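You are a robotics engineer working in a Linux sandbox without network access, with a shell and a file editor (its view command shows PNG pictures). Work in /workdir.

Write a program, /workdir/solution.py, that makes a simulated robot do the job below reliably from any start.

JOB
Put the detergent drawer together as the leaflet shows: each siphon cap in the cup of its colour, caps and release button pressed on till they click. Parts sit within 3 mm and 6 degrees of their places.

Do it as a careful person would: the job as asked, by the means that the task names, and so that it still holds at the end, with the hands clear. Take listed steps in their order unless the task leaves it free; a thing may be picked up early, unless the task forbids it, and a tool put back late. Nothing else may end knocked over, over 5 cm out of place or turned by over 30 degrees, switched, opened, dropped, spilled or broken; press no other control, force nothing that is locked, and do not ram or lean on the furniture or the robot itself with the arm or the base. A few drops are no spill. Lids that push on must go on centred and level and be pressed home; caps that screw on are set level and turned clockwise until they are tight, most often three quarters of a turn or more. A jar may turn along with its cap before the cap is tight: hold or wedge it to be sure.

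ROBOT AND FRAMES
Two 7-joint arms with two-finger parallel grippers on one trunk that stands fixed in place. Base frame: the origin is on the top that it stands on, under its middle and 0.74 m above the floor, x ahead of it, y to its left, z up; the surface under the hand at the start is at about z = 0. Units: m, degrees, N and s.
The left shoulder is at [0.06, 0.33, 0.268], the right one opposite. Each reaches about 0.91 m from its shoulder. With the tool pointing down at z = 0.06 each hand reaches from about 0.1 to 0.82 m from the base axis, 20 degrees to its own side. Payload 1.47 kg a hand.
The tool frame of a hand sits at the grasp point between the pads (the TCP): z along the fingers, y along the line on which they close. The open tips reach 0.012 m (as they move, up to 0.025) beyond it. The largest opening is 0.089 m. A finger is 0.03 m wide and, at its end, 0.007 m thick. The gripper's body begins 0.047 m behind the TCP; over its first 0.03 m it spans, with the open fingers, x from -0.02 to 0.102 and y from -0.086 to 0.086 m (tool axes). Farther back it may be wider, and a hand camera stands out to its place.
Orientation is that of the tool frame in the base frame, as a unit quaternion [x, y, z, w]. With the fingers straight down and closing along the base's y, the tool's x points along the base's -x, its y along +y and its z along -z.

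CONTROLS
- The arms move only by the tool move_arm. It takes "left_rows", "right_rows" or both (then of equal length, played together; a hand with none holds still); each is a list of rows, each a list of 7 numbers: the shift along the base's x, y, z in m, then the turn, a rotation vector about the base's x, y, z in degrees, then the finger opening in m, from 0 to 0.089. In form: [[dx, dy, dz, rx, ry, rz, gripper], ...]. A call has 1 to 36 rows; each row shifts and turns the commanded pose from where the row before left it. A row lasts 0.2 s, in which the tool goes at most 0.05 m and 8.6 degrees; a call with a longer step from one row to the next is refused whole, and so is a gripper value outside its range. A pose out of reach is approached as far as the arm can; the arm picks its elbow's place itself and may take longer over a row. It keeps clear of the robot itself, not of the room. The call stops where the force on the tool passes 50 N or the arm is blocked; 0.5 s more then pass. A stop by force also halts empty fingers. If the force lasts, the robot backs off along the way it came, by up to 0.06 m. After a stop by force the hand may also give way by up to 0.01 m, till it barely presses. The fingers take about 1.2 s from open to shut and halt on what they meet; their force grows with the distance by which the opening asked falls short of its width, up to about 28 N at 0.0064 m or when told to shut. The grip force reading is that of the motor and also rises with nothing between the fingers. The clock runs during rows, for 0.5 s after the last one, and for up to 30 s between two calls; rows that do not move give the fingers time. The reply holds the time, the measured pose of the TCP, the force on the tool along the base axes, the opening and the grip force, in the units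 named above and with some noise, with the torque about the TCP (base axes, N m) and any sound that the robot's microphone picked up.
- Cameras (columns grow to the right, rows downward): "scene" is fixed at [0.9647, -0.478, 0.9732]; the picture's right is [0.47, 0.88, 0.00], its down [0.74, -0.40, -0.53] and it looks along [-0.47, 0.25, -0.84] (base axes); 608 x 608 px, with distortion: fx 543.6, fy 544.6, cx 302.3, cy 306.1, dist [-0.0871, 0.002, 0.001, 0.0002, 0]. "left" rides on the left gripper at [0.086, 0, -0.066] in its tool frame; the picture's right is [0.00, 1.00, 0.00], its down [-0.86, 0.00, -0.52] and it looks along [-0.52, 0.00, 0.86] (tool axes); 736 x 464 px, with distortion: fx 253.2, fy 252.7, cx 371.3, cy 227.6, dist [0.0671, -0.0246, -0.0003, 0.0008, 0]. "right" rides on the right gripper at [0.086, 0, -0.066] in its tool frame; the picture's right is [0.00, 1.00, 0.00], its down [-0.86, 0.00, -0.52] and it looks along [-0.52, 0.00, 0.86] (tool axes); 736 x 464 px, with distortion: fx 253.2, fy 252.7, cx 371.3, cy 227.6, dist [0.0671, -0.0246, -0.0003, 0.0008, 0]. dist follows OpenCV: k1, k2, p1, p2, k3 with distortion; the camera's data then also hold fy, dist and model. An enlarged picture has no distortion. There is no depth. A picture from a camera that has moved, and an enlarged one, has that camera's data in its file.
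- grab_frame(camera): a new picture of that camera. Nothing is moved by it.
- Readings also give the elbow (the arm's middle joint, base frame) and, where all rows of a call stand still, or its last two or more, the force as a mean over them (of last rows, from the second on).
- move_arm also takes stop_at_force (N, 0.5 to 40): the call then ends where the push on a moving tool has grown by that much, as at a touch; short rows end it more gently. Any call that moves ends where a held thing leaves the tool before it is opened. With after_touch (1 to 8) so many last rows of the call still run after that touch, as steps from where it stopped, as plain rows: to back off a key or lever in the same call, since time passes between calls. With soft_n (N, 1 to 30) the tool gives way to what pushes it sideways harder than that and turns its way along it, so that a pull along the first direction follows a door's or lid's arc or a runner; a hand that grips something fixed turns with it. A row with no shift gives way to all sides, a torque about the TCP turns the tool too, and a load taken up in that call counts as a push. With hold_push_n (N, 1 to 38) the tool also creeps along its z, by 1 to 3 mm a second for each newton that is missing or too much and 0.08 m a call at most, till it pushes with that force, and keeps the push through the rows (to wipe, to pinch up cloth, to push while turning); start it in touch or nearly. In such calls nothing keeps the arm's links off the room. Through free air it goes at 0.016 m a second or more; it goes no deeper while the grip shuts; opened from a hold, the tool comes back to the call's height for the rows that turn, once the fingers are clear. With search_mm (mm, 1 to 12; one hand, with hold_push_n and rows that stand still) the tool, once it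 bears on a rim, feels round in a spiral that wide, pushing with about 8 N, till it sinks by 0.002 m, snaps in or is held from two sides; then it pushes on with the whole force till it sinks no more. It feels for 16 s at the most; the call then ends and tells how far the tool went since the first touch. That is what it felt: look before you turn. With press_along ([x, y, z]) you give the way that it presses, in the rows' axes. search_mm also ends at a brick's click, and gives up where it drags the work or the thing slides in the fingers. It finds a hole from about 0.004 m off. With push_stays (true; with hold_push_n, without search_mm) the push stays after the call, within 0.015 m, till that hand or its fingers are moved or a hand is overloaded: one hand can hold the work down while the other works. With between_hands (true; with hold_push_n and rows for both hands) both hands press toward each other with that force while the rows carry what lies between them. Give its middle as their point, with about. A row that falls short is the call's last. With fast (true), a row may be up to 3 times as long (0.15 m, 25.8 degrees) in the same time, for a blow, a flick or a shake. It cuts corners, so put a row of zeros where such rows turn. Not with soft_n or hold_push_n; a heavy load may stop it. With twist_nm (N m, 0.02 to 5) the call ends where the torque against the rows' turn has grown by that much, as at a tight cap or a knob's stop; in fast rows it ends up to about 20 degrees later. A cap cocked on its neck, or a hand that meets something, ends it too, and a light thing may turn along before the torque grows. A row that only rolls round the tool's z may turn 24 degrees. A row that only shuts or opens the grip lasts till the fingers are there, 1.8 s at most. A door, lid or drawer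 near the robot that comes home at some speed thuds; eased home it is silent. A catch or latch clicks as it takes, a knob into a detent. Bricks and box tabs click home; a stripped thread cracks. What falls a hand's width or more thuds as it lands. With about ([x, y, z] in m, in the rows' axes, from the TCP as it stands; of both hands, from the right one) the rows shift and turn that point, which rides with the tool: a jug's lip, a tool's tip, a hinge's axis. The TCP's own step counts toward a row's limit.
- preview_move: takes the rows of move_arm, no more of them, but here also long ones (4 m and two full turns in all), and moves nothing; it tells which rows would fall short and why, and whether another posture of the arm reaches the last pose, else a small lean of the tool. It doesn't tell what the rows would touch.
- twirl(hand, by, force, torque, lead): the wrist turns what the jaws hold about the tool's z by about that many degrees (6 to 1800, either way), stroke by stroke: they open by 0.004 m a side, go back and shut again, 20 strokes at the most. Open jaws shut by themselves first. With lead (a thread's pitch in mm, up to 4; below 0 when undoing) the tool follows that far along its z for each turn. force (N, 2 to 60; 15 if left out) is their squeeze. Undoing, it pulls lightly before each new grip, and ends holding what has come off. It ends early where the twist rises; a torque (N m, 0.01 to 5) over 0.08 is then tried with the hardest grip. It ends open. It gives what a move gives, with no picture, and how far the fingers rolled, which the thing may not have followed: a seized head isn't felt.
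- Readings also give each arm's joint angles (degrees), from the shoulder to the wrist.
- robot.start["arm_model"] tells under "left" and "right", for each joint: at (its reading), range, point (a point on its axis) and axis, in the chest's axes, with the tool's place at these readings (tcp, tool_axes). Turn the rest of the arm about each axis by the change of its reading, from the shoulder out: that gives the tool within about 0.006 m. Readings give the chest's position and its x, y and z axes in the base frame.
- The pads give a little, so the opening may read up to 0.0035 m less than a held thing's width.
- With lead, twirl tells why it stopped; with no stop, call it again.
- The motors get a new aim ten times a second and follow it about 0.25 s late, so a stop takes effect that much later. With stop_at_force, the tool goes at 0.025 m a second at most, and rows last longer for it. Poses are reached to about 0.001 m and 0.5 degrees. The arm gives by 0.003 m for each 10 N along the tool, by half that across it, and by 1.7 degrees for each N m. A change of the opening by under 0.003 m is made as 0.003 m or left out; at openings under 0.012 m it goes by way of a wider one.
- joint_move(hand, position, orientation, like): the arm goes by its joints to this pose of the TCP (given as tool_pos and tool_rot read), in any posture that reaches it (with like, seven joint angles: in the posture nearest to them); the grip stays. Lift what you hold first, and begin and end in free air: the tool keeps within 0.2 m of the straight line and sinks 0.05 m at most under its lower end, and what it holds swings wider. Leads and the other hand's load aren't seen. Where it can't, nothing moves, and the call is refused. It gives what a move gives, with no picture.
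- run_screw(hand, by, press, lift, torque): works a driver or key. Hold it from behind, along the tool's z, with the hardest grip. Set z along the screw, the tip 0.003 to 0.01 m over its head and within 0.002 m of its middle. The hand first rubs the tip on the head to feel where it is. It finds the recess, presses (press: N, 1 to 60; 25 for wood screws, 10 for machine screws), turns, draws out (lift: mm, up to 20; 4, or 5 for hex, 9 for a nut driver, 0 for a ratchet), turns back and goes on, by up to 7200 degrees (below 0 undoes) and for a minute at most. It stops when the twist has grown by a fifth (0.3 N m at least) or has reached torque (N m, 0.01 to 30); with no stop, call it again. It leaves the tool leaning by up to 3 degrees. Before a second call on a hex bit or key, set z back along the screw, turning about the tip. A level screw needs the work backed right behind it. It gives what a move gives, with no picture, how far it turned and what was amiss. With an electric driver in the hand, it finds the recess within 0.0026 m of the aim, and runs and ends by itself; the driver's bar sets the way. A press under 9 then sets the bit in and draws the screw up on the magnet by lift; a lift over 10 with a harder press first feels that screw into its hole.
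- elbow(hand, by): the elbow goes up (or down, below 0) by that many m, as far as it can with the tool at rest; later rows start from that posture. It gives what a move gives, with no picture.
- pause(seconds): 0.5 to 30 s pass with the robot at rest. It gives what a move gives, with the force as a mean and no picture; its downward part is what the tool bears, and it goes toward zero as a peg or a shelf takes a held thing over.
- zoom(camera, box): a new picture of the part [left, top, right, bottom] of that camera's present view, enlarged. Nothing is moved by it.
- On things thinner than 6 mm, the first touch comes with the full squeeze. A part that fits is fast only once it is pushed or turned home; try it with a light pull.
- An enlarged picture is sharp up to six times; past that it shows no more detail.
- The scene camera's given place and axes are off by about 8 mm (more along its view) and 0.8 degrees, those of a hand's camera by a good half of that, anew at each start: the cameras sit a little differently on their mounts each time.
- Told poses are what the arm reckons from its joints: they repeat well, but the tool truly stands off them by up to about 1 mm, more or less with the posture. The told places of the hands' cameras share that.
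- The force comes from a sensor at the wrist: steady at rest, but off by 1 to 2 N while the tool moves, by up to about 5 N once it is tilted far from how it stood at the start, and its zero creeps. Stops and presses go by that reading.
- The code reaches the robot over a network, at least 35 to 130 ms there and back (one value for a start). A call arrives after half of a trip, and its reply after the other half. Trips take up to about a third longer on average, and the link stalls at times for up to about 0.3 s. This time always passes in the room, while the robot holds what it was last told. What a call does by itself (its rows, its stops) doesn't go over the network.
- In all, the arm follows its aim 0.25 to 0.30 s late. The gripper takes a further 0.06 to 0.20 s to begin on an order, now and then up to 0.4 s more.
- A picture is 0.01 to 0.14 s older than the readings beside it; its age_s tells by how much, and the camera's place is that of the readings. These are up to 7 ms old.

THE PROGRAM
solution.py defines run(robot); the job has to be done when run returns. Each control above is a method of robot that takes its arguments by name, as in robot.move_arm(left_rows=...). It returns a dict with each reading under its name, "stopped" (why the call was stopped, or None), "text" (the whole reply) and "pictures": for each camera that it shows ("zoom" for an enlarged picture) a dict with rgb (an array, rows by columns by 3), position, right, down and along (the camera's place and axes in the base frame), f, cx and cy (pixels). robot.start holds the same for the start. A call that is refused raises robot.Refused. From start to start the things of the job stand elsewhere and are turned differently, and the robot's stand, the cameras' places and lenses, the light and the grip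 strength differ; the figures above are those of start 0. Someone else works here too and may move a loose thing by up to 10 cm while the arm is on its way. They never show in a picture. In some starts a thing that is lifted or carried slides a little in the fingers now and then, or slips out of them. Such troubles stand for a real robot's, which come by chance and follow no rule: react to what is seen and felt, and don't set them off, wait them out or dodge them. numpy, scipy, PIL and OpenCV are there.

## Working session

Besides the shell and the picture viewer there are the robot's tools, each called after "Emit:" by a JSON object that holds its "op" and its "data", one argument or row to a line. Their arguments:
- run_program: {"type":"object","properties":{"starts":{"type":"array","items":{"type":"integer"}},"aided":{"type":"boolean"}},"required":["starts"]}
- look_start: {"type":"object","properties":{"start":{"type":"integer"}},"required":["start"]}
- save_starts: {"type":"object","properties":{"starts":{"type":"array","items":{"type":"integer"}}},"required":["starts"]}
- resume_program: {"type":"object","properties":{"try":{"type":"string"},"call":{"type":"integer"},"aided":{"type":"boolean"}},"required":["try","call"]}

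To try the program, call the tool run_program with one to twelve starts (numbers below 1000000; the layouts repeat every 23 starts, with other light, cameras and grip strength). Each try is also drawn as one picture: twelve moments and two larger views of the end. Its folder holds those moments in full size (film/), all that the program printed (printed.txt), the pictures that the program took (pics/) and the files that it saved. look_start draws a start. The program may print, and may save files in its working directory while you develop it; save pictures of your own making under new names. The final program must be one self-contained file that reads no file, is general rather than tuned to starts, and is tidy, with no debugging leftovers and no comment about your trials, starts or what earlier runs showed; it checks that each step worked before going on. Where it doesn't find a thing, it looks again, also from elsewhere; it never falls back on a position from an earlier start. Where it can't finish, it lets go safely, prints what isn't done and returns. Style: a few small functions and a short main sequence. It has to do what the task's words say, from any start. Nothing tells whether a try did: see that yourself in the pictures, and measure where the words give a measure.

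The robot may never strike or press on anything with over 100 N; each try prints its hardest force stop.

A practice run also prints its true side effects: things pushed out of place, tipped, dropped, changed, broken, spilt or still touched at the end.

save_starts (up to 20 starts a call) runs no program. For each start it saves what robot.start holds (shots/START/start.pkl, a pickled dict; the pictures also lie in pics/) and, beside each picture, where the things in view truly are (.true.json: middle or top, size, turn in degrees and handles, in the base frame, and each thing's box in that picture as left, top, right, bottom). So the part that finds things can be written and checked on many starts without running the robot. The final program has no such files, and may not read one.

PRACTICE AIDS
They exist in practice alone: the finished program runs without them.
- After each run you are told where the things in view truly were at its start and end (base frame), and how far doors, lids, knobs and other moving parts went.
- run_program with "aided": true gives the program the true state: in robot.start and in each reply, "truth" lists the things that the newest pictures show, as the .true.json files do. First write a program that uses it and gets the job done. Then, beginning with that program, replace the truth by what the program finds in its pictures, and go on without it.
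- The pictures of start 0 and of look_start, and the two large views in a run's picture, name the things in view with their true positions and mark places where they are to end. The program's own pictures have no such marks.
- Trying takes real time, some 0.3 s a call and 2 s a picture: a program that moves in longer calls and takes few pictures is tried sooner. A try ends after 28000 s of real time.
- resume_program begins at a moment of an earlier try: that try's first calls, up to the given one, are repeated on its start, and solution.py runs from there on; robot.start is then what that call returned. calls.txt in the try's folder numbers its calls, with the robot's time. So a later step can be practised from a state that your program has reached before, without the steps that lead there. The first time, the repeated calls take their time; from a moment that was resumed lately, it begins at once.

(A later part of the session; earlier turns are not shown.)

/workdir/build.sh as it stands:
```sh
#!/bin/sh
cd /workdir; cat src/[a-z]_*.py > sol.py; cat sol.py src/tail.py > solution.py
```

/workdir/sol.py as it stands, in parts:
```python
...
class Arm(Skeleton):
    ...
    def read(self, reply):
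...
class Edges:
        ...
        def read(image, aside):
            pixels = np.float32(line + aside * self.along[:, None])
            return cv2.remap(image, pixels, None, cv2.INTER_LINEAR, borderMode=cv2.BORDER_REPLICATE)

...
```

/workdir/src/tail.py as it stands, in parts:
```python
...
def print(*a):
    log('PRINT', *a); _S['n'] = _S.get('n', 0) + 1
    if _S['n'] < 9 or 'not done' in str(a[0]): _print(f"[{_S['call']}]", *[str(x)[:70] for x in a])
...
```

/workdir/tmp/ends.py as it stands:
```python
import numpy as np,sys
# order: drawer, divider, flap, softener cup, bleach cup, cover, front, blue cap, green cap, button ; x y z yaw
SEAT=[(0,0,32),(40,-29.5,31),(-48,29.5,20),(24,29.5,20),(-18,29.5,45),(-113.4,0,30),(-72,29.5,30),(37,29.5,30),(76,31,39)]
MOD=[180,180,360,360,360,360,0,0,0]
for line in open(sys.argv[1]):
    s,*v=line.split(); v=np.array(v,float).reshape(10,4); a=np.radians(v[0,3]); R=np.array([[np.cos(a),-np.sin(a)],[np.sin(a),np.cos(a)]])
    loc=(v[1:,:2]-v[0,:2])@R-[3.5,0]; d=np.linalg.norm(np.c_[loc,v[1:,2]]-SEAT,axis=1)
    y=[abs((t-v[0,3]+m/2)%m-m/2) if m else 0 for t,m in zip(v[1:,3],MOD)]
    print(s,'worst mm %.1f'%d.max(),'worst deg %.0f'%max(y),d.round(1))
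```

View /workdir/runs/042_start308/film.png

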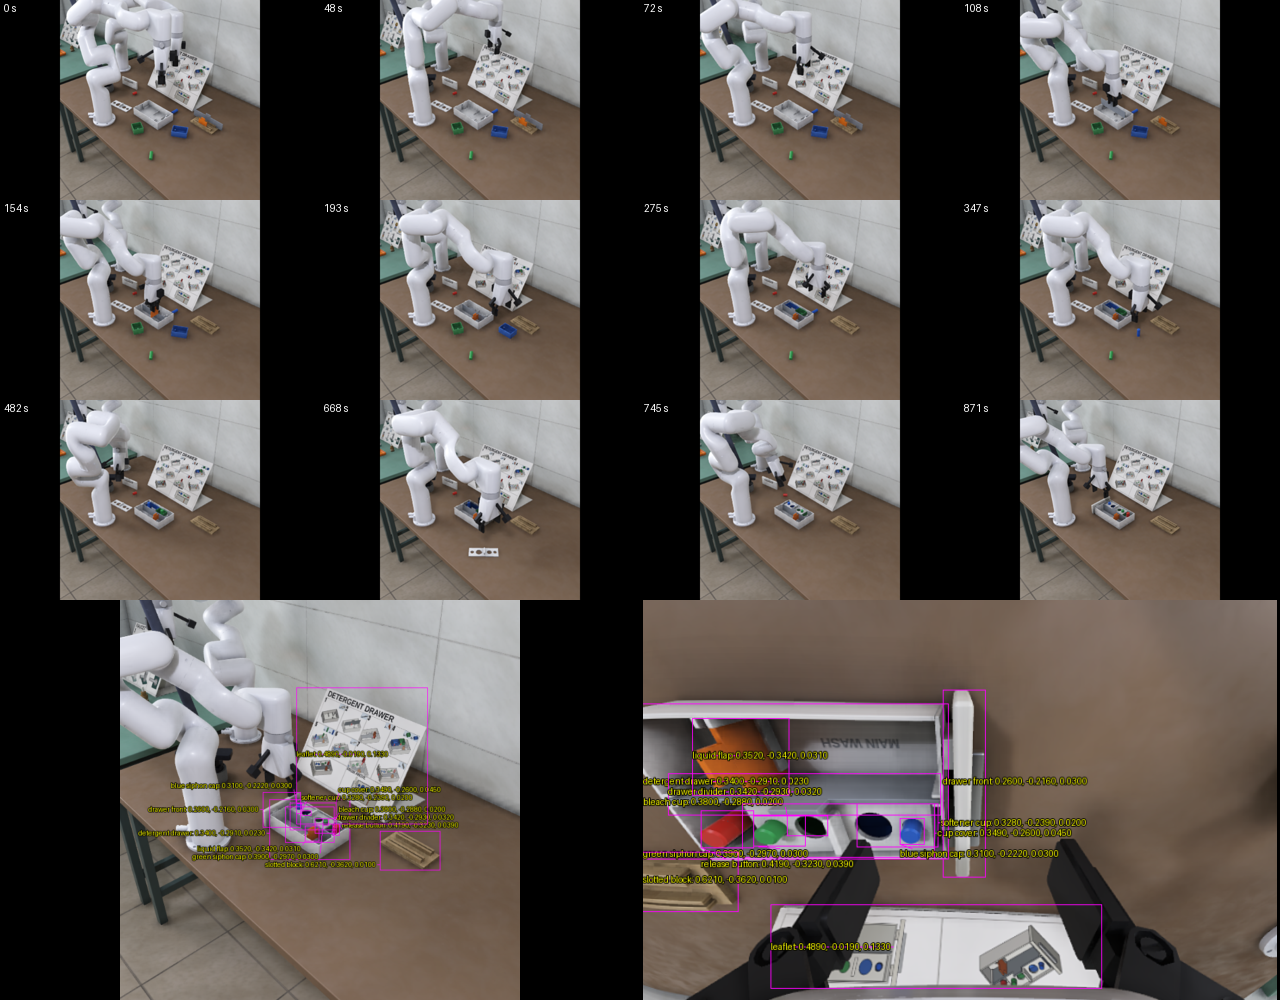

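```bash
cd /workdir; cat > tmp/unused.py <<'EOF'
import ast,collections,re
src=open('sol.py').read(); t=ast.parse(src)
loads=collections.Counter()
for n in ast.walk(t):
    if isinstance(n,ast.Name) and isinstance(n.ctx,ast.Load): loads[n.id]+=1
    if isinstance(n,ast.Attribute) and isinstance(n.ctx,ast.Load): loads[n.attr]+=1
for n in ast.walk(t):
    if isinstance(n,(ast.FunctionDef,ast.ClassDef)) and not loads[n.name] and not n.name.startswith('__'): print('unused def',n.name)
    if isinstance(n,ast.Attribute) and isinstance(n.ctx,ast.Store) and not loads[n.attr]: print('unused attr',n.attr)
    if isinstance(n,(ast.Import,ast.ImportFrom)):
        for a in n.names:
            if not loads[a.asname or a.name]: print('unused import',a.name)
for n in t.body:
    if isinstance(n,ast.Assign):
        for m in ast.walk(n):
            if isinstance(m,ast.Name) and isinstance(m.ctx,ast.Store) and not loads[m.id]: print('unused const',m.id)
L=[]
for f in ast.walk(t):
    if isinstance(f,ast.FunctionDef):
        st={m.id for m in ast.walk(f) if isinstance(m,ast.Name) and isinstance(m.ctx,ast.Store)}|{a.arg for a in f.args.args}
        ld={m.id for m in ast.walk(f) if isinstance(m,ast.Name) and isinstance(m.ctx,ast.Load)}
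        u=st-ld-{'_','self'}
        if u: print('unused local',f.name,u)
        L.append((f.end_lineno-f.lineno+1,f.name))
print(len(L),sorted(L)[-12:])
EOF
python3 tmp/unused.py; grep -n "#" sol.py; wc -l src/*.py; cat src/a_base.py | sed -n 38,400p
```

```text
unused def run
unused local score {'stage'}
186 [(21, 'route'), (22, 'candidates'), (22, 'find'), (25, 'calibrate'), (26, 'fit_part'), (27, 'best_set_down'), (27, 'stride'), (30, 'pick_up'), (30, 'survey'), (33, 'guesses'), (35, 'approach'), (40, 'fit')]
18:# ---------------------------------------------------------------- geometry
134:# ---------------------------------------------------------------- the things
363:# ---------------------------------------------------------------- the robot's shape
375:# The right arm stretched upward, from its shoulder: link, radius and the points along the link's middle.
718:# ---------------------------------------------------------------- seeing
720:# Colours are the logarithms of red and blue over green. HUES gives each strong colour's hue and least saturation.
723:# How far a pose may be off, in shift and turn.
1140:# ---------------------------------------------------------------- knowing where things are
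1478:# ---------------------------------------------------------------- planning
1746:# ---------------------------------------------------------------- handling
   360 src/a_base.py
   355 src/b_robot.py
   422 src/c_vision.py
   338 src/d_scene.py
   268 src/e_plan.py
   286 src/f_job.py
   142 src/tail.py
  2171 total
def persist(step, tries=3):
    """Does a step again after a setback, till the tries are used up."""
    for _ in range(tries - 1):
        try:
            return step()
        except Setback as setback:
            print(setback)
    return step()


def norm(v):
    return np.sqrt((v * v).sum(-1))


def unit(v):
    return v / np.maximum(norm(v), 1e-9)[..., None]


def pose(place=(0, 0, 0), turn=(0, 0, 0)):
    """4 x 4 matrices from places and rotation vectors."""
    place, turn = np.broadcast_arrays(np.asarray(place, float), np.asarray(turn, float))
    T = np.zeros(place.shape[:-1] + (4, 4))
    T[..., :3, :3] = Rotation.from_rotvec(np.radians(turn).reshape(-1, 3)).as_matrix().reshape(place.shape + (3,))
    T[..., :3, 3], T[..., 3, 3] = place, 1
    return T


def spins(step, axis=Z):
    return pose(turn=np.arange(0, 360, step)[:, None] * axis)


def raised(T, height):
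    return pose(np.multiply.outer(height, Z)) @ T


def carry(T, points):
    return np.atleast_2d(points) @ T[..., :3, :3].swapaxes(-1, -2) + T[..., None, :3, 3]


def difference(A, B):
    """The shift and the turn, in the base's axes, that take pose A to pose B."""
    R = B[..., :3, :3] @ A[..., :3, :3].swapaxes(-1, -2)
    turn = np.degrees(Rotation.from_matrix(R.reshape(-1, 3, 3)).as_rotvec()).reshape(R.shape[:-1])
    return B[..., :3, 3] - A[..., :3, 3], turn


def heading_of(T):
    return np.degrees(np.arctan2(T[1, 0], T[0, 0]))


def moved(T, shift, turn, about):
    """Pose T turned about a point and shifted, in the base's axes."""
    return pose(about + shift, turn) @ pose(-about) @ T


def as_boxes(rows):
    """Rows of (x0, x1, y0, y1, z0, z1) as rows of (middle, half size)."""
    ends = np.array([row[:6] for row in rows], float).reshape(-1, 3, 2)
    return np.stack([ends.mean(2), np.ptp(ends, axis=2) / 2], 1)


def corners(boxes):
    return (boxes[:, :1] + boxes[:, 1:] * CORNERS).reshape(-1, 3)


def bounds(points):
    return as_boxes([np.c_[points.min(0), points.max(0)].ravel()])


def lowest(T, boxes):
    return carry(T, corners(boxes))[..., 2].min(-1)


def box_gap(boxes, T, others):
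    """How far the boxes, placed by each pose T, stay from the other boxes at least."""
    own = T[:, :3, :3].swapaxes(1, 2)
    crossed = unit(np.cross(own[:, :, None], np.eye(3)).reshape(-1, 9, 3) + 1e-6)
    axes = np.concatenate([own, np.broadcast_to(np.eye(3), own.shape), crossed], 1).swapaxes(1, 2)
    apart = abs((carry(T, boxes[:, 0]) @ axes)[:, :, None] - (others[:, 0] @ axes)[:, None])
    reach = (boxes[:, 1] @ abs(own @ axes))[:, :, None] + (others[:, 1] @ abs(axes))[:, None]
    return (apart - reach).max(3).min((1, 2))


def ball_gap(points, radii, boxes):
    """How far each set of balls stays from the boxes."""
    return np.min([(norm(np.maximum(abs(points - middle) - half, 0)) - radii).min(-1) for middle, half in boxes], 0)


def hidden(points, eye, boxes):
    """Which points have one of the boxes between them and the eye."""
    slope = 1 / (eye - points + 1e-9)[:, None]
    middle, half = (boxes[:, 0] - points[:, None]) * slope, (boxes[:, 1] - .45) * abs(slope)
    enter, leave = (middle - half).max(2), (middle + half).min(2)
    return (enter < leave) & (leave > 0) & (enter < 1)


# ---------------------------------------------------------------- the things

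def box_edges(boxes, bevels):
    """Points along the boxes' edges, as rows of (point, stretch of edge, normal, normal, radius, box number)."""
    for number, ((middle, half), bevel) in enumerate(zip(boxes, bevels)):
        for axis, i, j in itertools.product(range(3), (-1, 1), (-1, 1)):
            along, u, v = np.roll(np.eye(3), -axis, 0)
            count = int(np.clip(half[axis] / 2, 1, 25))
            for t in (np.arange(count) + .5) / count * 2 - 1:
                point = middle + (half - bevel) * (t * along + i * u + j * v)
                beside = point + (bevel + .4 * np.array([[1, -1], [-1, 1], [1, 1]])) @ [i * u, j * v]
                if not (abs(beside[:, None] - boxes[:, 0]) < boxes[:, 1]).all(2).any():
                    yield [*point, *along * 2 * half / count, *i * u, *j * v, bevel, number]


def round_edges(x, y, outline):
    """The same for the rims and flanks of a turned shape, whose outline is a list of (radius, z)."""
    steps = unit(np.diff(outline, axis=0))
    for (radius, z), before, after in zip(outline[1:], steps, steps[1:]):
        if before[0] * after[1] > before[1] * after[0]:
            for out in spins(15)[:, :3, 0]:
                yield [*[x, y, z] + radius * out, *np.cross(Z, out) * radius / 3, *before[1] * out - before[0] * Z,
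                       *after[1] * out - after[0] * Z, 0, -1]
    for (radius, low), (upper, high) in zip(outline, outline[1:]):
        if radius == upper:
            for z, i, j in itertools.product(np.arange(low + 1.5, high, 3), (-1, 1), (-1, 1)):
                yield [x, y, z, *3 * Z, *i * X, *j * Y, radius, -2]


class Thing:
    """A shape of bevelled boxes and turned pieces.

    T is its pose when last seen, and its riders move with it. A thing that is astray may lie in any way. Up to the
    height sunk it may be hidden by a holder that has not been found yet.
    """

    def __init__(self, name, colour, boxes=(), rounds=(), symmetry=360):
        self.name, self.colour = name, colour
        self.T, self.known, self.astray, self.riders, self.sunk = None, False, False, [], -np.inf
        self.twins = spins(symmetry)
        shafts = [(x, y, r, low, top) for x, y, outline in rounds
                  for (r, low), (upper, _), (_, top) in zip(outline, outline[1:], outline[2:])
                  if r == upper and top > low]
        self.boxes, self.cores = (as_boxes([*boxes, *[(x - k * r, x + k * r, y - k * r, y + k * r, low, top)
                                                      for x, y, r, low, top in shafts]]) for k in (1, .7))
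        self.solids = [corners(box[None]) for box in self.boxes[:len(boxes)]]
        self.solids += [np.vstack([r * spins(30)[:, :3, 0] + [x, y, z] for z in ends]) for x, y, r, *ends in shafts]
        self.edges = np.array([*box_edges(self.boxes[:len(boxes)], [box[6] for box in boxes]),
                               *[row for shape in rounds for row in round_edges(*shape)]])
        self.outer = bounds(corners(self.boxes))
        self.middle, self.radius = self.outer[0, 0], norm(self.outer[0, 1])
        self.weight = np.average(self.boxes[:, 0], 0, self.boxes[:, 1].prod(1))
        self.rests = self.stable_rests()

    def stable_rests(self):
        """The different poses in which the thing can stay on a table, upright first."""
        planes = ConvexHull(corners(self.boxes)).equations
        rests = []
        for *down, offset in sorted(planes.tolist(), key=lambda plane: (round(plane[2], 3), plane[0])):
            rest = pose(-offset * Z, np.degrees(Rotation.align_vectors([-Z], [down])[0].as_rotvec()))
            height = carry(rest, self.weight)[0, 2]
            foot = self.weight + height * (np.array(down) + .13 * spins(45)[:, :3, 0] @ rest[:3, :3])
            known = any((self.twins[:, :3, :3] @ down @ -other[2, :3]).max() > .999 for other in rests)
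            if (foot @ planes[:, :3].T + planes[:, 3]).max() < .01 and not known:
                rests.append(rest)
        return rests

    def centre(self, T=None):
        return carry(self.T if T is None else T, self.middle)[..., 0, :]

    def spot(self):
        """The place to look at for the thing, if it now rests on the table."""
        return self.centre() * [1, 1, 0] + 18 * Z

    def seen_at(self, T):
        for rider in self.riders:
            rider.T = T @ inv(self.T) @ rider.T
        self.T, self.known = T, True

    def twin(self, T, near):
        """Of the poses that are the same as T by symmetry, the one most like near."""
        options = T @ self.twins
        return options[(options[:, :3, :3] * near[:3, :3]).sum((1, 2)).argmax()]

    def flips(self, T):
        """Pose T, and the thing turned end for end in that place."""
        turns = [0 * Z, 180 * X, 180 * Y, 180 * Z][:4 if len(self.twins) == 1 else 2]
        return T @ pose(self.middle, turns) @ pose(-self.middle)

    def apart(self, A, B):
        """How far the thing's corners lie apart in two poses."""
        return norm(carry(A - self.twin(B, A), corners(self.outer))).max()

    def edges_facing(self, eyes, rows=slice(None)):
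        """For eyes in the thing's frame: its edge points, their normals, which are outline, and which face the eye."""
        points, tangents, first, second = self.edges[rows, :12].reshape(-1, 4, 3).swapaxes(0, 1)
        radius, number = self.edges[rows, 12:].T
        rays = unit(points - eyes)
        facing = (first * rays).sum(-1), (second * rays).sum(-1)
        outline = facing[0] * facing[1] < 0
        across = unit(np.cross(tangents, rays))
        across *= np.sign((across * (first + second)).sum(-1))[..., None]
        normals = np.where(outline[..., None], across, unit(first + second))
        crease = (np.maximum(*facing) < -.1) & (number > -2) & (radius < 2)
        return points + radius[:, None] * normals, normals, outline, outline | crease

    def edges_seen(self, T, eye):
        """At pose T: the edge points that show from the eye, their tangents and normals, and which are outline."""
        eye = carry(inv(T), eye)[0]
        points, normals, outline, shown = self.edges_facing(eye)
        foreign = self.edges[:, 13:] != np.arange(len(self.cores))
        shown &= ~(hidden(points + .2 * normals, eye, self.cores) & foreign).any(1)
        R = T[:3, :3].T
        return carry(T, points[shown]), self.edges[shown, 3:6] @ R, normals[shown] @ R, outline[shown]


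class Part(Thing):
    """A thing to be fitted.

    seat is its place in the frame of its host, entry how high over the seat it first meets the host, and drop how
    high over the seat it may be let go. Each handle is a closing axis, a box by which the part can be held, and a cost.
    """

    def __init__(self, name, colour, host, seat, entry, drop, handles, clicks=False, **shape):
        super().__init__(name, colour, **shape)
        self.host, self.seat, self.entry, self.drop = host, seat, entry, drop
        self.handles, self.clicks = handles, clicks
        self.stands = list(self.rests)

    def home(self):
        return self.host.T @ self.seat

    def falls(self):
        """The ways in which the part stays balanced or topples when let go at a tilt, as poses from first to last."""
        for frame in pose(turn=[0 * Z, 90 * Z, 90 * Y]):
            turns = pose(turn=np.arange(-180, 540)[:, None] * X) @ frame @ pose(-self.weight)
            heights = -lowest(turns, self.boxes)
            rolled = pose(np.c_[0 * heights, -np.radians(heights.cumsum()), heights]) @ turns
            crests = np.flatnonzero(np.diff(np.sign(np.diff(heights))) < 0) + 1
            for start in range(180, 540, 15):
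                before, after = crests[crests <= start].max(), crests[crests > start].min()
                end = before + heights[before:after].argmin()
                if end == start or before + 8 < start < after - 8:
                    yield rolled[np.linspace(start, end, 6).astype(int)]


def tray(x, y, height, floor):
    return [(-x, 3 - x, -y, y, 0, height, .5), (x - 3, x, -y, y, 0, height, .5),
            (3 - x, x - 3, -y, 3 - y, 0, height, .5), (3 - x, x - 3, y - 3, y, 0, height, .5),
            (3 - x, x - 3, 3 - y, y - 3, 0, floor, .5)]


def post(radius, low, high):
    return [(radius, low), (radius, high - 1), (radius - 1, high)]


def make_drawer():
    boxes = tray(100, 60, 46, 4) + [(x - 1.5, x + 1.5, 9, 57, 4, 16, .5) for x in (54, -6, -90)]
    for s in (-1, 1):
        boxes += [(91 * end, 97 * end, 2.4 * s, 5.4 * s, 4, 46, .5) for end in (-1, 1)]
        boxes += [(40 + 2.4 * s, 40 + 5.4 * s, -57, -51, 4, 46, .5), (40 + 2.4 * s, 40 + 5.4 * s, -51, -8, 4, 14, .5),
                  (-104, -100, 36 * s - 3, 36 * s + 3, 0, 42, .5), (-107, -104, 36 * s - 7, 36 * s + 7, 0, 42, .5)]
    drawer = Thing('drawer', 'white', boxes, [(76, 31, post(9, 4, 26) + post(4, 26, 38) + [(0, 38)])])
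    del drawer.rests[1:]
    return drawer


def make_block():
    rails = [(-60, 60, y + 2.4 * s, y + 9 * s, 8, 20, .5) for y in (-22, 22) for s in (-1, 1)]
    return Thing('block', 'table', [(-75, 75, -36, 36, 0, 8, .5), *rails], symmetry=180)


def make_plate(name, colour, drawer, seat, x, height, tab, top):
    boxes = [(-x, x, -2, 2, 0, height, .5), (-tab, tab, -2, 2, height, top, .5)]
    handles = [(0, boxes[1], 0), (1, (-tab, tab, -2, 2, 0, top), 4), (2, (-tab, tab, -2, 2, 0, top), 3)]
    handles += [(0, boxes[0], 2)] if x < 40 else []
    part = Part(name, colour, drawer, seat, 42, 12, handles, boxes=boxes, symmetry=180)
    part.rests.insert(0, pose(8 * Z))
    return part


def make_cup(name, colour, drawer, seat, x, stem):
    handles = [(0, (s * x, s * (x - 3), -16, 16, 14, 32), 0) for s in (-1, 1)]
    handles += [(1, (stem - 4, stem + 4, -4, 4, 8, 25), 0)]
    handles += [(axis, (-x, x, -26.5, 26.5, 0, 32), 1) for axis in (0, 1)]
    shape = dict(boxes=tray(x, 26.5, 32, 3), rounds=[(stem, 0, post(4, 3, 26) + [(0, 26)])])
    return Part(name, colour, drawer, seat, 56, 9, handles, **shape)


def make_cap(name, colour, host, seat, radius, length, entry):
    outline = [(4.3, 3), (4.3, .9), (5.2, 0), (radius, 0), (radius, length - 1.5), (radius - 1.5, length), (0, length)]
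    handles = [(1, (-4, 4, -radius, radius, length - 20, length - 1.5), 0), (1, (-4, 4, -radius, radius, 0, 20), 3),
               (2, (-6, 6, -6, 6, 0, length), 4)]
    return Part(name, colour, host, seat, entry, 9, handles, clicks=True, rounds=[(0, 0, outline)], symmetry=1)


def make_cover(drawer):
    boxes = [(-70, 70, -26.5, 26.5, 0, 4, 0), (1, 7, -18, 18, 4, 18, 1.3)]
    holes = [(x, 0, [(r + 1, 4), (r, 4), (r, 0), (r + 1, 0)])
             for x, r in ((-54, 8.7), (-22, 14.8), (28, 11.8), (55, 8.7))]
    handles = [(0, boxes[1], 0), (1, boxes[1], 3)] + [(1, (x - 20, x + 20, -26.5, 26.5, 0, 4), 3) for x in (-50, 0, 50)]
    return Part('cover', 'white', drawer, pose([-18, 29.5, 36]), 24, 6, handles, boxes=boxes, rounds=holes)


def make_front(drawer):
    boxes = [(-12, 0, -70, 70, 0, 58, 2.5), (-19, -12, -40, 40, 42, 50, 1)]
    for y in (-36, 36):
        boxes += [(0, 7, y + 3.6 * s, y + 10.4 * s, 0, 42, 0) for s in (-1, 1)]
        boxes += [(0, 7, y - 10.4, y + 10.4, 42, 45, 0)]
    handles = [(0, (-19, 0, -16, 16, 42, 50), 0)] + [(0, (-12, 0, y - 16, y + 16, 40, 56), 0) for y in (-52, 0, 52)]
    handles += [(1, boxes[1], 2), (2, (-10, -2, -16, 16, 0, 58), 2)]
    handles += [(1, (0, 7, y - 10.4, y + 10.4, 15, 45), 2) for y in (-36, 36)]
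    return Part('front', 'white', drawer, pose([-107.4, 0, .5]), 46, 8, handles, boxes=boxes)


def make_parts(drawer):
    """The parts in the leaflet's order."""
    blue = make_cup('blue cup', 'blue', drawer, pose([-48, 29.5, 4]), 40, -24)
    green = make_cup('green cup', 'green', drawer, pose([24, 29.5, 4]), 28, 13)
    return [make_plate('divider', 'white', drawer, pose([0, 0, 4]), 96.5, 42, 16, 56),
            make_plate('flap', 'orange', drawer, pose([40, -29.5, 4], 90 * Z), 27, 38, 12, 54),
            blue, green,
            make_cap('blue cap', 'blue', blue, pose([-24, 0, 4]), 8, 44, 22),
            make_cap('green cap', 'green', green, pose([13, 0, 4]), 8, 44, 22),
            make_cover(drawer),
            make_cap('button', 'red', drawer, pose([76, 31, 26]), 9, 26, 13),
            make_front(drawer)]
```

Emit:
{"op": "run_program", "data": {
  "starts": [312,313,314,315,316,317,318,319,320,321,322]
}}

```text
start 312: the program ran to its end; ended at 551 s after 374 calls; force stops 0; side effects: none; picture: runs/043_start312/film.png
truly, at the start (base frame, m): detergent drawer middle [0.382, -0.265, 0.023], turned -124.0 degrees; drawer divider middle [0.485, -0.437, 0.036], turned -15.0 degrees; liquid flap middle [0.474, -0.479, 0.035], turned 75.0 degrees; softener cup middle [0.158, -0.268, 0.016], turned -27.0 degrees; bleach cup middle [0.673, -0.513, 0.016], turned 165.0 degrees; cup cover middle [0.213, 0.034, 0.009], turned 135.0 degrees; drawer front middle [0.152, -0.118, 0.029], turned 16.0 degrees; blue siphon cap middle [0.31, -0.082, 0.008], turned 33.0 degrees; green siphon cap middle [0.582, -0.608, 0.008], turned -49.0 degrees; release button middle [0.358, -0.123, 0.009], turned -11.0 degrees; leaflet middle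 [0.503, -0.019, 0.133], turned -51.0 degrees; slotted block middle [0.48, -0.458, 0.01], turned -15.0 degrees
truly, at the end (base frame, m): detergent drawer middle [0.389, -0.266, 0.023], turned -123.0 degrees; drawer divider middle [0.387, -0.269, 0.032], turned 57.0 degrees; liquid flap middle [0.34, -0.286, 0.031], turned 57.0 degrees; softener cup middle [0.438, -0.245, 0.02], turned -123.0 degrees; bleach cup middle [0.398, -0.305, 0.02], turned -124.0 degrees; cup cover middle [0.421, -0.27, 0.045], turned -123.0 degrees; drawer front middle [0.449, -0.173, 0.03], turned -123.0 degrees; blue siphon cap middle [0.451, -0.225, 0.03], turned 45.0 degrees; green siphon cap middle [0.391, -0.316, 0.03], turned 44.0 degrees; release button middle [0.371, -0.349, 0.039], turned 103.0 degrees; leaflet middle [0.503, -0.019, 0.133], turned -51.0 degrees; slotted block middle [0.48, -0.457, 0.01], turned -15.0 degrees

start 313: the program ran to its end; ended at 633 s after 435 calls; force stops 0; side effects: none; picture: runs/043_start313/film.png
truly, at the start (base frame, m): detergent drawer middle [0.294, -0.295, 0.023], turned 104.0 degrees; drawer divider middle [0.529, -0.394, 0.036], turned -45.0 degrees; liquid flap middle [0.498, -0.426, 0.035], turned 45.0 degrees; softener cup middle [0.594, -0.639, 0.016], turned -43.0 degrees; bleach cup middle [0.727, -0.484, 0.016], turned -141.0 degrees; cup cover middle [0.119, -0.122, 0.009], turned -95.0 degrees; drawer front middle [0.203, 0.029, 0.029], turned 152.0 degrees; blue siphon cap middle [0.388, -0.205, 0.008], turned -39.0 degrees; green siphon cap middle [0.374, -0.525, 0.008], turned 88.0 degrees; release button middle [0.489, -0.256, 0.009], turned -3.0 degrees; leaflet middle [0.533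, -0.074, 0.133], turned -43.0 degrees; slotted block middle [0.514, -0.41, 0.01], turned -45.0 degrees
truly, at the end (base frame, m): detergent drawer middle [0.297, -0.295, 0.023], turned 104.0 degrees; drawer divider middle [0.296, -0.292, 0.032], turned -76.0 degrees; liquid flap middle [0.314, -0.246, 0.031], turned 104.0 degrees; softener cup middle [0.28, -0.346, 0.02], turned 104.0 degrees; bleach cup middle [0.262, -0.276, 0.02], turned 104.0 degrees; cup cover middle [0.272, -0.317, 0.045], turned 104.0 degrees; drawer front middle [0.324, -0.402, 0.03], turned 104.0 degrees; blue siphon cap middle [0.286, -0.369, 0.03], turned -129.0 degrees; green siphon cap middle [0.259, -0.264, 0.03], turned -89.0 degrees; release button middle [0.247, -0.226, 0.039], turned -109.0 degrees; slotted block middle [0.514, -0.41, 0.01], turned -45.0 degrees; leaflet middle [0.533, -0.074, 0.133], turned -43.0 degrees

start 314: the program ran to its end; ended at 730 s after 442 calls; force stops 0; side effects: none; picture: runs/043_start314/film.png
truly, at the start (base frame, m): detergent drawer middle [0.302, 0.234, 0.023], turned -167.0 degrees; drawer divider middle [0.174, 0.022, 0.036], turned -139.0 degrees; liquid flap middle [0.145, 0.055, 0.035], turned -49.0 degrees; softener cup middle [0.208, 0.404, 0.016], turned 77.0 degrees; bleach cup middle [0.066, -0.123, 0.016], turned 99.0 degrees; cup cover middle [0.307, 0.509, 0.009], turned 100.0 degrees; drawer front middle [0.506, 0.526, 0.029], turned -176.0 degrees; blue siphon cap middle [0.405, 0.472, 0.008], turned -139.0 degrees; green siphon cap middle [-0.001, 0.15, 0.008], turned -169.0 degrees; release button middle [0.498, 0.333, 0.009], turned 52.0 degrees; leaflet middle [0.518, 0.099,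 0.133], turned -138.0 degrees; slotted block middle [0.159, 0.039, 0.01], turned -139.0 degrees
truly, at the end (base frame, m): detergent drawer middle [0.31, 0.234, 0.023], turned -167.0 degrees; drawer divider middle [0.306, 0.234, 0.032], turned -167.0 degrees; liquid flap middle [0.261, 0.253, 0.031], turned 13.0 degrees; softener cup middle [0.36, 0.216, 0.02], turned -167.0 degrees; bleach cup middle [0.29, 0.2, 0.02], turned -167.0 degrees; cup cover middle [0.331, 0.209, 0.045], turned -167.0 degrees; drawer front middle [0.417, 0.26, 0.03], turned -167.0 degrees; blue siphon cap middle [0.383, 0.221, 0.03], turned 23.0 degrees; green siphon cap middle [0.277, 0.197, 0.03], turned -37.0 degrees; release button middle [0.239, 0.186, 0.039], turned 2.0 degrees; leaflet middle [0.518, 0.099, 0.133], turned -138.0 degrees; cordless toothbrush middle [-0.45, -0.497, 0.143], turned -135.0 degrees; slotted block middle [0.159, 0.039, 0.01], turned -139.0 degrees; cordless flosser middle [-0.514, -0.561, 0.141], turned -135.0 degrees
blue cup: it has slipped out of the fingers
cover: it has slipped out of the fingers

start 315: the program ran to its end; ended at 634 s after 419 calls; force stops 0; side effects: none; picture: runs/043_start315/film.png
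truly, at the start (base frame, m): detergent drawer middle [0.379, 0.34, 0.023], turned -44.0 degrees; drawer divider middle [0.207, 0.023, 0.036], turned -116.0 degrees; liquid flap middle [0.167, 0.042, 0.035], turned -26.0 degrees; softener cup middle [0.181, 0.225, 0.016], turned 55.0 degrees; bleach cup middle [0.395, 0.155, 0.016], turned -89.0 degrees; cup cover middle [0.455, 0.582, 0.009], turned 180.0 degrees; drawer front middle [0.585, 0.48, 0.029], turned -167.0 degrees; blue siphon cap middle [0.295, 0.246, 0.008], turned -156.0 degrees; green siphon cap middle [0.29, 0.158, 0.008], turned -145.0 degrees; release button middle [0.508, 0.426, 0.009], turned 57.0 degrees; leaflet middle [0.534, 0.048, 0.133], turned -133.0 degrees; slotted block middle [0.187, 0.032, 0.01], turned -116.0 degrees
truly, at the end (base frame, m): detergent drawer middle [0.384, 0.34, 0.023], turned -45.0 degrees; drawer divider middle [0.387, 0.338, 0.032], turned -45.0 degrees; liquid flap middle [0.395, 0.289, 0.031], turned -45.0 degrees; softener cup middle [0.374, 0.393, 0.02], turned -45.0 degrees; bleach cup middle [0.424, 0.342, 0.02], turned -45.0 degrees; cup cover middle [0.395, 0.372, 0.045], turned -45.0 degrees; drawer front middle [0.307, 0.419, 0.03], turned -45.0 degrees; blue siphon cap middle [0.357, 0.41, 0.03], turned 79.0 degrees; green siphon cap middle [0.434, 0.333, 0.03], turned -103.0 degrees; release button middle [0.462, 0.306, 0.039], turned -102.0 degrees; leaflet middle [0.534, 0.048, 0.133], turned -133.0 degrees
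green cap: it is not where it was

start 316: the program ran to its end; ended at 516 s after 348 calls; force stops 0; side effects: none; picture: runs/043_start316/film.png
truly, at the start (base frame, m): detergent drawer middle [0.275, -0.452, 0.023], turned -106.0 degrees; drawer divider middle [0.559, -0.517, 0.036], turned -41.0 degrees; liquid flap middle [0.53, -0.55, 0.035], turned 49.0 degrees; softener cup middle [0.709, -0.654, 0.016], turned -34.0 degrees; bleach cup middle [0.442, -0.325, 0.016], turned 106.0 degrees; cup cover middle [0.188, -0.014, 0.009], turned -40.0 degrees; drawer front middle [0.356, -0.149, 0.029], turned 46.0 degrees; blue siphon cap middle [0.379, -0.271, 0.008], turned -105.0 degrees; green siphon cap middle [0.468, -0.609, 0.008], turned 43.0 degrees; release button middle [0.198, -0.279, 0.009], turned 154.0 degrees; leaflet middle [0.583, -0.163, 0.133], turned -51.0 degrees; slotted block middle [0.545, -0.534, 0.01], turned -41.0 degrees
truly, at the end (base frame, m): detergent drawer middle [0.276, -0.452, 0.023], turned -107.0 degrees; drawer divider middle [0.275, -0.455, 0.032], turned -107.0 degrees; liquid flap middle [0.235, -0.485, 0.031], turned 73.0 degrees; softener cup middle [0.317, -0.418, 0.02], turned -107.0 degrees; bleach cup middle [0.296, -0.487, 0.02], turned -107.0 degrees; cup cover middle [0.308, -0.446, 0.045], turned -107.0 degrees; drawer front middle [0.308, -0.346, 0.03], turned -107.0 degrees; blue siphon cap middle [0.324, -0.395, 0.03], turned -49.0 degrees; green siphon cap middle [0.292, -0.499, 0.03], turned 59.0 degrees; release button middle [0.282, -0.537, 0.039], turned -71.0 degrees; slotted block middle [0.545, -0.534, 0.01], turned -41.0 degrees; leaflet middle [0.583, -0.163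, 0.133], turned -51.0 degrees

start 317: the program ran to its end; ended at 700 s after 469 calls; force stops 0; side effects: none; picture: runs/043_start317/film.png
truly, at the start (base frame, m): detergent drawer middle [0.273, -0.307, 0.023], turned 39.0 degrees; drawer divider middle [0.47, -0.398, 0.036], turned -54.0 degrees; liquid flap middle [0.435, -0.424, 0.035], turned 36.0 degrees; softener cup middle [0.658, -0.459, 0.016], turned -77.0 degrees; bleach cup middle [0.365, -0.539, 0.016], turned -86.0 degrees; cup cover middle [0.13, -0.153, 0.009], turned 26.0 degrees; drawer front middle [0.017, -0.128, 0.029], turned -32.0 degrees; blue siphon cap middle [0.247, -0.094, 0.008], turned 138.0 degrees; green siphon cap middle [0.613, -0.604, 0.008], turned -37.0 degrees; release button middle [0.22, 0.061, 0.009], turned -82.0 degrees; leaflet middle [0.514, -0.082, 0.133], turned -47.0 degrees; slotted block middle [0.453, -0.411, 0.01], turned -54.0 degrees
truly, at the end (base frame, m): detergent drawer middle [0.278, -0.307, 0.023], turned 39.0 degrees; drawer divider middle [0.281, -0.305, 0.032], turned 39.0 degrees; liquid flap middle [0.331, -0.303, 0.031], turned -141.0 degrees; softener cup middle [0.225, -0.312, 0.02], turned 39.0 degrees; bleach cup middle [0.281, -0.267, 0.02], turned 40.0 degrees; cup cover middle [0.248, -0.293, 0.045], turned 39.0 degrees; drawer front middle [0.192, -0.377, 0.03], turned 39.0 degrees; blue siphon cap middle [0.207, -0.327, 0.03], turned 71.0 degrees; green siphon cap middle [0.291, -0.259, 0.03], turned -89.0 degrees; release button middle [0.32, -0.233, 0.039], turned -174.0 degrees; slotted block middle [0.452, -0.411, 0.01], turned -54.0 degrees; leaflet middle [0.514, -0.082, 0.133], turned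 -47.0 degrees
flap: it has slipped out of the fingers
blue cup: it is not where it was

start 318: the program ran to its end; ended at 626 s after 410 calls; force stops 1, the hardest at 50 N; side effects: none; picture: runs/043_start318/film.png
truly, at the start (base frame, m): detergent drawer middle [0.393, 0.213, 0.023], turned 56.0 degrees; drawer divider middle [0.243, 0.011, 0.036], turned -122.0 degrees; liquid flap middle [0.205, 0.034, 0.035], turned -32.0 degrees; softener cup middle [0.113, 0.092, 0.016], turned 23.0 degrees; bleach cup middle [0.208, 0.262, 0.016], turned -108.0 degrees; cup cover middle [0.385, 0.583, 0.009], turned -161.0 degrees; drawer front middle [0.7, 0.558, 0.029], turned -123.0 degrees; blue siphon cap middle [0.605, 0.352, 0.008], turned -29.0 degrees; green siphon cap middle [0.1, -0.063, 0.008], turned -46.0 degrees; release button middle [0.688, 0.412, 0.009], turned -147.0 degrees; leaflet middle [0.505, 0.024, 0.133], turned -134.0 degrees; slotted block middle [0.224, 0.022, 0.01], turned -122.0 degrees
truly, at the end (base frame, m): detergent drawer middle [0.399, 0.211, 0.023], turned 55.0 degrees; drawer divider middle [0.402, 0.214, 0.032], turned -125.0 degrees; liquid flap middle [0.448, 0.23, 0.031], turned 56.0 degrees; softener cup middle [0.35, 0.191, 0.02], turned 55.0 degrees; bleach cup middle [0.39, 0.25, 0.02], turned 55.0 degrees; cup cover middle [0.367, 0.215, 0.045], turned 56.0 degrees; drawer front middle [0.336, 0.12, 0.03], turned 55.0 degrees; blue siphon cap middle [0.336, 0.171, 0.03], turned 102.0 degrees; green siphon cap middle [0.398, 0.261, 0.03], turned 87.0 degrees; release button middle [0.419, 0.294, 0.039], turned 44.0 degrees; slotted block middle [0.224, 0.022, 0.01], turned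 -122.0 degrees; leaflet middle [0.505, 0.024, 0.133], turned -134.0 degrees; cordless toothbrush middle [-0.38, -0.497, 0.143], turned -135.0 degrees; cordless flosser middle [-0.444, -0.56, 0.141], turned -135.0 degrees
cover: it has slipped out of the fingers

start 319: the program ran to its end; ended at 763 s after 471 calls; force stops 0; side effects: none; picture: runs/043_start319/film.png
truly, at the start (base frame, m): detergent drawer middle [0.272, -0.435, 0.023], turned 121.0 degrees; drawer divider middle [0.532, -0.467, 0.036], turned -17.0 degrees; liquid flap middle [0.519, -0.509, 0.035], turned 73.0 degrees; softener cup middle [0.389, -0.347, 0.016], turned 98.0 degrees; bleach cup middle [0.786, -0.532, 0.016], turned 139.0 degrees; cup cover middle [0.169, -0.156, 0.009], turned -31.0 degrees; drawer front middle [0.005, -0.13, 0.029], turned -57.0 degrees; blue siphon cap middle [0.194, -0.051, 0.008], turned 179.0 degrees; green siphon cap middle [0.389, -0.63, 0.008], turned -131.0 degrees; release button middle [0.178, -0.303, 0.009], turned -118.0 degrees; leaflet middle [0.525, -0.049, 0.133], turned -52.0 degrees; slotted block middle [0.526, -0.488, 0.01], turned -17.0 degrees
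truly, at the end (base frame, m): detergent drawer middle [0.273, -0.437, 0.023], turned 121.0 degrees; drawer divider middle [0.271, -0.434, 0.032], turned -59.0 degrees; liquid flap middle [0.276, -0.385, 0.031], turned 120.0 degrees; softener cup middle [0.271, -0.491, 0.02], turned 121.0 degrees; bleach cup middle [0.234, -0.429, 0.02], turned 121.0 degrees; cup cover middle [0.255, -0.464, 0.045], turned 121.0 degrees; drawer front middle [0.328, -0.532, 0.03], turned 121.0 degrees; blue siphon cap middle [0.283, -0.511, 0.03], turned -116.0 degrees; green siphon cap middle [0.227, -0.417, 0.03], turned 94.0 degrees; release button middle [0.206, -0.385, 0.039], turned -49.0 degrees; slotted block middle [0.526, -0.488, 0.01], turned -17.0 degrees
not found: front

start 320: the program ran to its end; ended at 719 s after 469 calls; force stops 0; side effects: none; picture: runs/043_start320/film.png
truly, at the start (base frame, m): detergent drawer middle [0.255, -0.415, 0.023], turned 115.0 degrees; drawer divider middle [0.606, -0.471, 0.036], turned -55.0 degrees; liquid flap middle [0.57, -0.496, 0.035], turned 35.0 degrees; softener cup middle [0.517, -0.564, 0.016], turned -18.0 degrees; bleach cup middle [0.461, -0.299, 0.016], turned -64.0 degrees; cup cover middle [0.014, -0.216, 0.009], turned -132.0 degrees; drawer front middle [0.271, -0.095, 0.029], turned 171.0 degrees; blue siphon cap middle [0.07, -0.442, 0.008], turned 125.0 degrees; green siphon cap middle [0.505, -0.742, 0.008], turned -43.0 degrees; release button middle [0.172, -0.241, 0.009], turned -8.0 degrees; leaflet middle [0.543, -0.101, 0.133], turned -47.0 degrees
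truly, at the end (base frame, m): detergent drawer middle [0.258, -0.416, 0.023], turned 114.0 degrees; drawer divider middle [0.256, -0.412, 0.032], turned -66.0 degrees; liquid flap middle [0.266, -0.364, 0.031], turned 115.0 degrees; softener cup middle [0.25, -0.468, 0.02], turned 114.0 degrees; bleach cup middle [0.22, -0.403, 0.02], turned 115.0 degrees; cup cover middle [0.238, -0.441, 0.045], turned 114.0 degrees; drawer front middle [0.303, -0.516, 0.03], turned 114.0 degrees; blue siphon cap middle [0.26, -0.49, 0.03], turned -78.0 degrees; green siphon cap middle [0.214, -0.391, 0.03], turned 125.0 degrees; release button middle [0.196, -0.356, 0.039], turned -99.0 degrees; slotted block middle [0.587, -0.484, 0.01], turned -55.0 degrees
cover: it has slipped out of the fingers

start 321: the program ran to its end; ended at 565 s after 373 calls; force stops 0; side effects: none; picture: runs/043_start321/film.png
truly, at the start (base frame, m): detergent drawer middle [0.362, 0.304, 0.023], turned -40.0 degrees; drawer divider middle [0.212, 0.022, 0.036], turned -135.0 degrees; liquid flap middle [0.181, 0.053, 0.035], turned -45.0 degrees; softener cup middle [0.146, 0.238, 0.016], turned 36.0 degrees; bleach cup middle [0.041, 0.197, 0.016], turned -121.0 degrees; cup cover middle [0.374, 0.539, 0.009], turned -174.0 degrees; drawer front middle [0.705, 0.454, 0.029], turned 67.0 degrees; blue siphon cap middle [0.538, 0.381, 0.008], turned 111.0 degrees; green siphon cap middle [0.313, 0.142, 0.008], turned -144.0 degrees; release button middle [0.491, 0.581, 0.009], turned 161.0 degrees; leaflet middle [0.606, 0.096, 0.133], turned -139.0 degrees; slotted block middle [0.196, 0.037, 0.01], turned -135.0 degrees
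truly, at the end (base frame, m): detergent drawer middle [0.368, 0.303, 0.023], turned -40.0 degrees; drawer divider middle [0.37, 0.301, 0.032], turned -40.0 degrees; liquid flap middle [0.382, 0.253, 0.031], turned -40.0 degrees; softener cup middle [0.352, 0.353, 0.02], turned -40.0 degrees; bleach cup middle [0.408, 0.308, 0.02], turned -40.0 degrees; cup cover middle [0.376, 0.334, 0.045], turned -40.0 degrees; drawer front middle [0.283, 0.373, 0.03], turned -40.0 degrees; blue siphon cap middle [0.334, 0.369, 0.03], turned 129.0 degrees; green siphon cap middle [0.418, 0.3, 0.03], turned -66.0 degrees; release button middle [0.449, 0.276, 0.039], turned 139.0 degrees; cordless toothbrush middle [-0.38, -0.497, 0.143], turned -135.0 degrees; slotted block middle [0.196, 0.038, 0.01], turned -135.0 degrees; leaflet middle [0.606, 0.096, 0.133], turned -139.0 degrees; cordless flosser middle [-0.444, -0.56, 0.141], turned -135.0 degrees

start 322: the program ran to its end; ended at 566 s after 366 calls; force stops 0; side effects: none; picture: runs/043_start322/film.png
truly, at the start (base frame, m): detergent drawer middle [0.374, -0.256, 0.023], turned -160.0 degrees; drawer divider middle [0.076, -0.129, 0.036], turned 101.0 degrees; liquid flap middle [0.119, -0.121, 0.035], turned -169.0 degrees; softener cup middle [0.229, -0.048, 0.016], turned -107.0 degrees; bleach cup middle [0.269, 0.113, 0.016], turned -151.0 degrees; cup cover middle [0.686, -0.34, 0.009], turned 152.0 degrees; drawer front middle [0.659, -0.594, 0.029], turned 128.0 degrees; blue siphon cap middle [0.637, -0.44, 0.008], turned 111.0 degrees; green siphon cap middle [0.226, -0.346, 0.008], turned -61.0 degrees; release button middle [0.459, -0.484, 0.009], turned -163.0 degrees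; leaflet middle [0.249, -0.566, 0.133], turned 139.0 degrees; slotted block middle [0.098, -0.125, 0.01], turned 101.0 degrees
truly, at the end (base frame, m): detergent drawer middle [0.381, -0.253, 0.023], turned -160.0 degrees; drawer divider middle [0.377, -0.254, 0.032], turned 20.0 degrees; liquid flap middle [0.329, -0.24, 0.031], turned -160.0 degrees; softener cup middle [0.433, -0.265, 0.02], turned -160.0 degrees; bleach cup middle [0.365, -0.29, 0.02], turned -160.0 degrees; cup cover middle [0.405, -0.275, 0.045], turned -160.0 degrees; drawer front middle [0.484, -0.215, 0.03], turned -160.0 degrees; blue siphon cap middle [0.455, -0.256, 0.03], turned 94.0 degrees; green siphon cap middle [0.353, -0.295, 0.03], turned 166.0 degrees; release button middle [0.317, -0.309, 0.039], turned 8.0 degrees; slotted block middle [0.097, -0.125, 0.01], turned 101.0 degrees; leaflet middle [0.249, -0.566, 0.133], turned 139.0 degrees
```

```bash
cd /workdir; cat > tmp/e043.txt <<'EOF'
312 389 -266 23 -123 387 -269 32 57 340 -286 31 57 438 -245 20 -123 398 -305 20 -124 421 -270 45 -123 449 -173 30 -123 451 -225 30 0 391 -316 30 0 371 -349 39 0
313 297 -295 23 104 296 -292 32 -76 314 -246 31 104 280 -346 20 104 262 -276 20 104 272 -317 45 104 324 -402 30 104 286 -369 30 0 259 -264 30 0 247 -226 39 0
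314 310 234 23 -167 306 234 32 -167 261 253 31 13 360 216 20 -167 290 200 20 -167 331 209 45 -167 417 260 30 -167 383 221 30 0 277 197 30 0 239 186 39 0
315 384 340 23 -45 387 338 32 -45 395 289 31 -45 374 393 20 -45 424 342 20 -45 395 372 45 -45 307 419 30 -45 357 410 30 0 434 333 30 0 462 306 39 0
316 276 -452 23 -107 275 -455 32 -107 235 -485 31 73 317 -418 20 -107 296 -487 20 -107 308 -446 45 -107 308 -346 30 -107 324 -395 30 0 292 -499 30 0 282 -537 39 0
317 278 -307 23 39 281 -305 32 39 331 -303 31 -141 225 -312 20 39 281 -267 20 40 248 -293 45 39 192 -377 30 39 207 -327 30 0 291 -259 30 0 320 -233 39 0
318 399 211 23 55 402 214 32 -125 448 230 31 56 350 191 20 55 390 250 20 55 367 215 45 56 336 120 30 55 336 171 30 0 398 261 30 0 419 294 39 0
319 273 -437 23 121 271 -434 32 -59 276 -385 31 120 271 -491 20 121 234 -429 20 121 255 -464 45 121 328 -532 30 121 283 -511 30 0 227 -417 30 0 206 -385 39 0
320 258 -416 23 114 256 -412 32 -66 266 -364 31 115 250 -468 20 114 220 -403 20 115 238 -441 45 114 303 -516 30 114 260 -490 30 0 214 -391 30 0 196 -356 39 0
321 368 303 23 -40 370 301 32 -40 382 253 31 -40 352 353 20 -40 408 308 20 -40 376 334 45 -40 283 373 30 -40 334 369 30 0 418 300 30 0 449 276 39 0
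322 381 -253 23 -160 377 -254 32 20 329 -240 31 -160 433 -265 20 -160 365 -290 20 -160 405 -275 45 -160 484 -215 30 -160 455 -256 30 0 353 -295 30 0 317 -309 39 0
EOF
python3 tmp/ends.py tmp/e043.txt; cut -d' ' -f4- runs/043_start318/calls.txt | sort | uniq -c | sort -rn | head; ls runs/043_start318/pics | wc -l; ls runs/043_start318/pics | head -4; cat runs/043_start318/printed.txt
```

```text
312 worst mm 0.9 worst deg 1 [0.1 0.7 0.3 0.8 0.6 0.8 0.4 0.7 0.9]
313 worst mm 1.2 worst deg 0 [0.4 1.2 1.1 0.6 0.8 0.6 1.1 1.2 0.9]
314 worst mm 1.3 worst deg 0 [1.  0.  0.7 0.9 0.5 1.3 0.5 0.9 0.5]
315 worst mm 1.5 worst deg 0 [0.7 1.3 0.9 0.7 1.  1.5 0.9 0.9 0.3]
316 worst mm 0.9 worst deg 0 [0.3 0.1 0.2 0.2 0.9 0.9 0.3 0.5 0.4]
317 worst mm 1.0 worst deg 1 [0.3 0.8 0.2 0.3 0.3 1.  0.8 0.4 0.3]
318 worst mm 1.1 worst deg 1 [1.  0.3 0.8 0.8 1.1 1.  0.9 0.1 0.2]
319 worst mm 1.8 worst deg 1 [0.2 0.5 0.8 0.6 0.6 1.8 0.1 0.5 0.5]
320 worst mm 1.3 worst deg 1 [1.  1.3 1.1 0.2 1.1 0.5 1.2 0.6 1.3]
321 worst mm 1.5 worst deg 0 [0.7 0.7 1.5 0.1 0.9 1.  0.8 0.4 0.4]
322 worst mm 1.4 worst deg 0 [0.7 1.  0.5 0.3 0.8 0.5 1.4 0.4 0.3]
    184 move_arm
    146 zoom
     65 joint_move
     15 preview_move
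298
000_left.json
000_left.png
000_right.json
000_right.png
cover: it has slipped out of the fingers
```

```bash
cd /workdir; ./build.sh; diff sol.py sol_clean_042.py && echo same
```

```text
same
```

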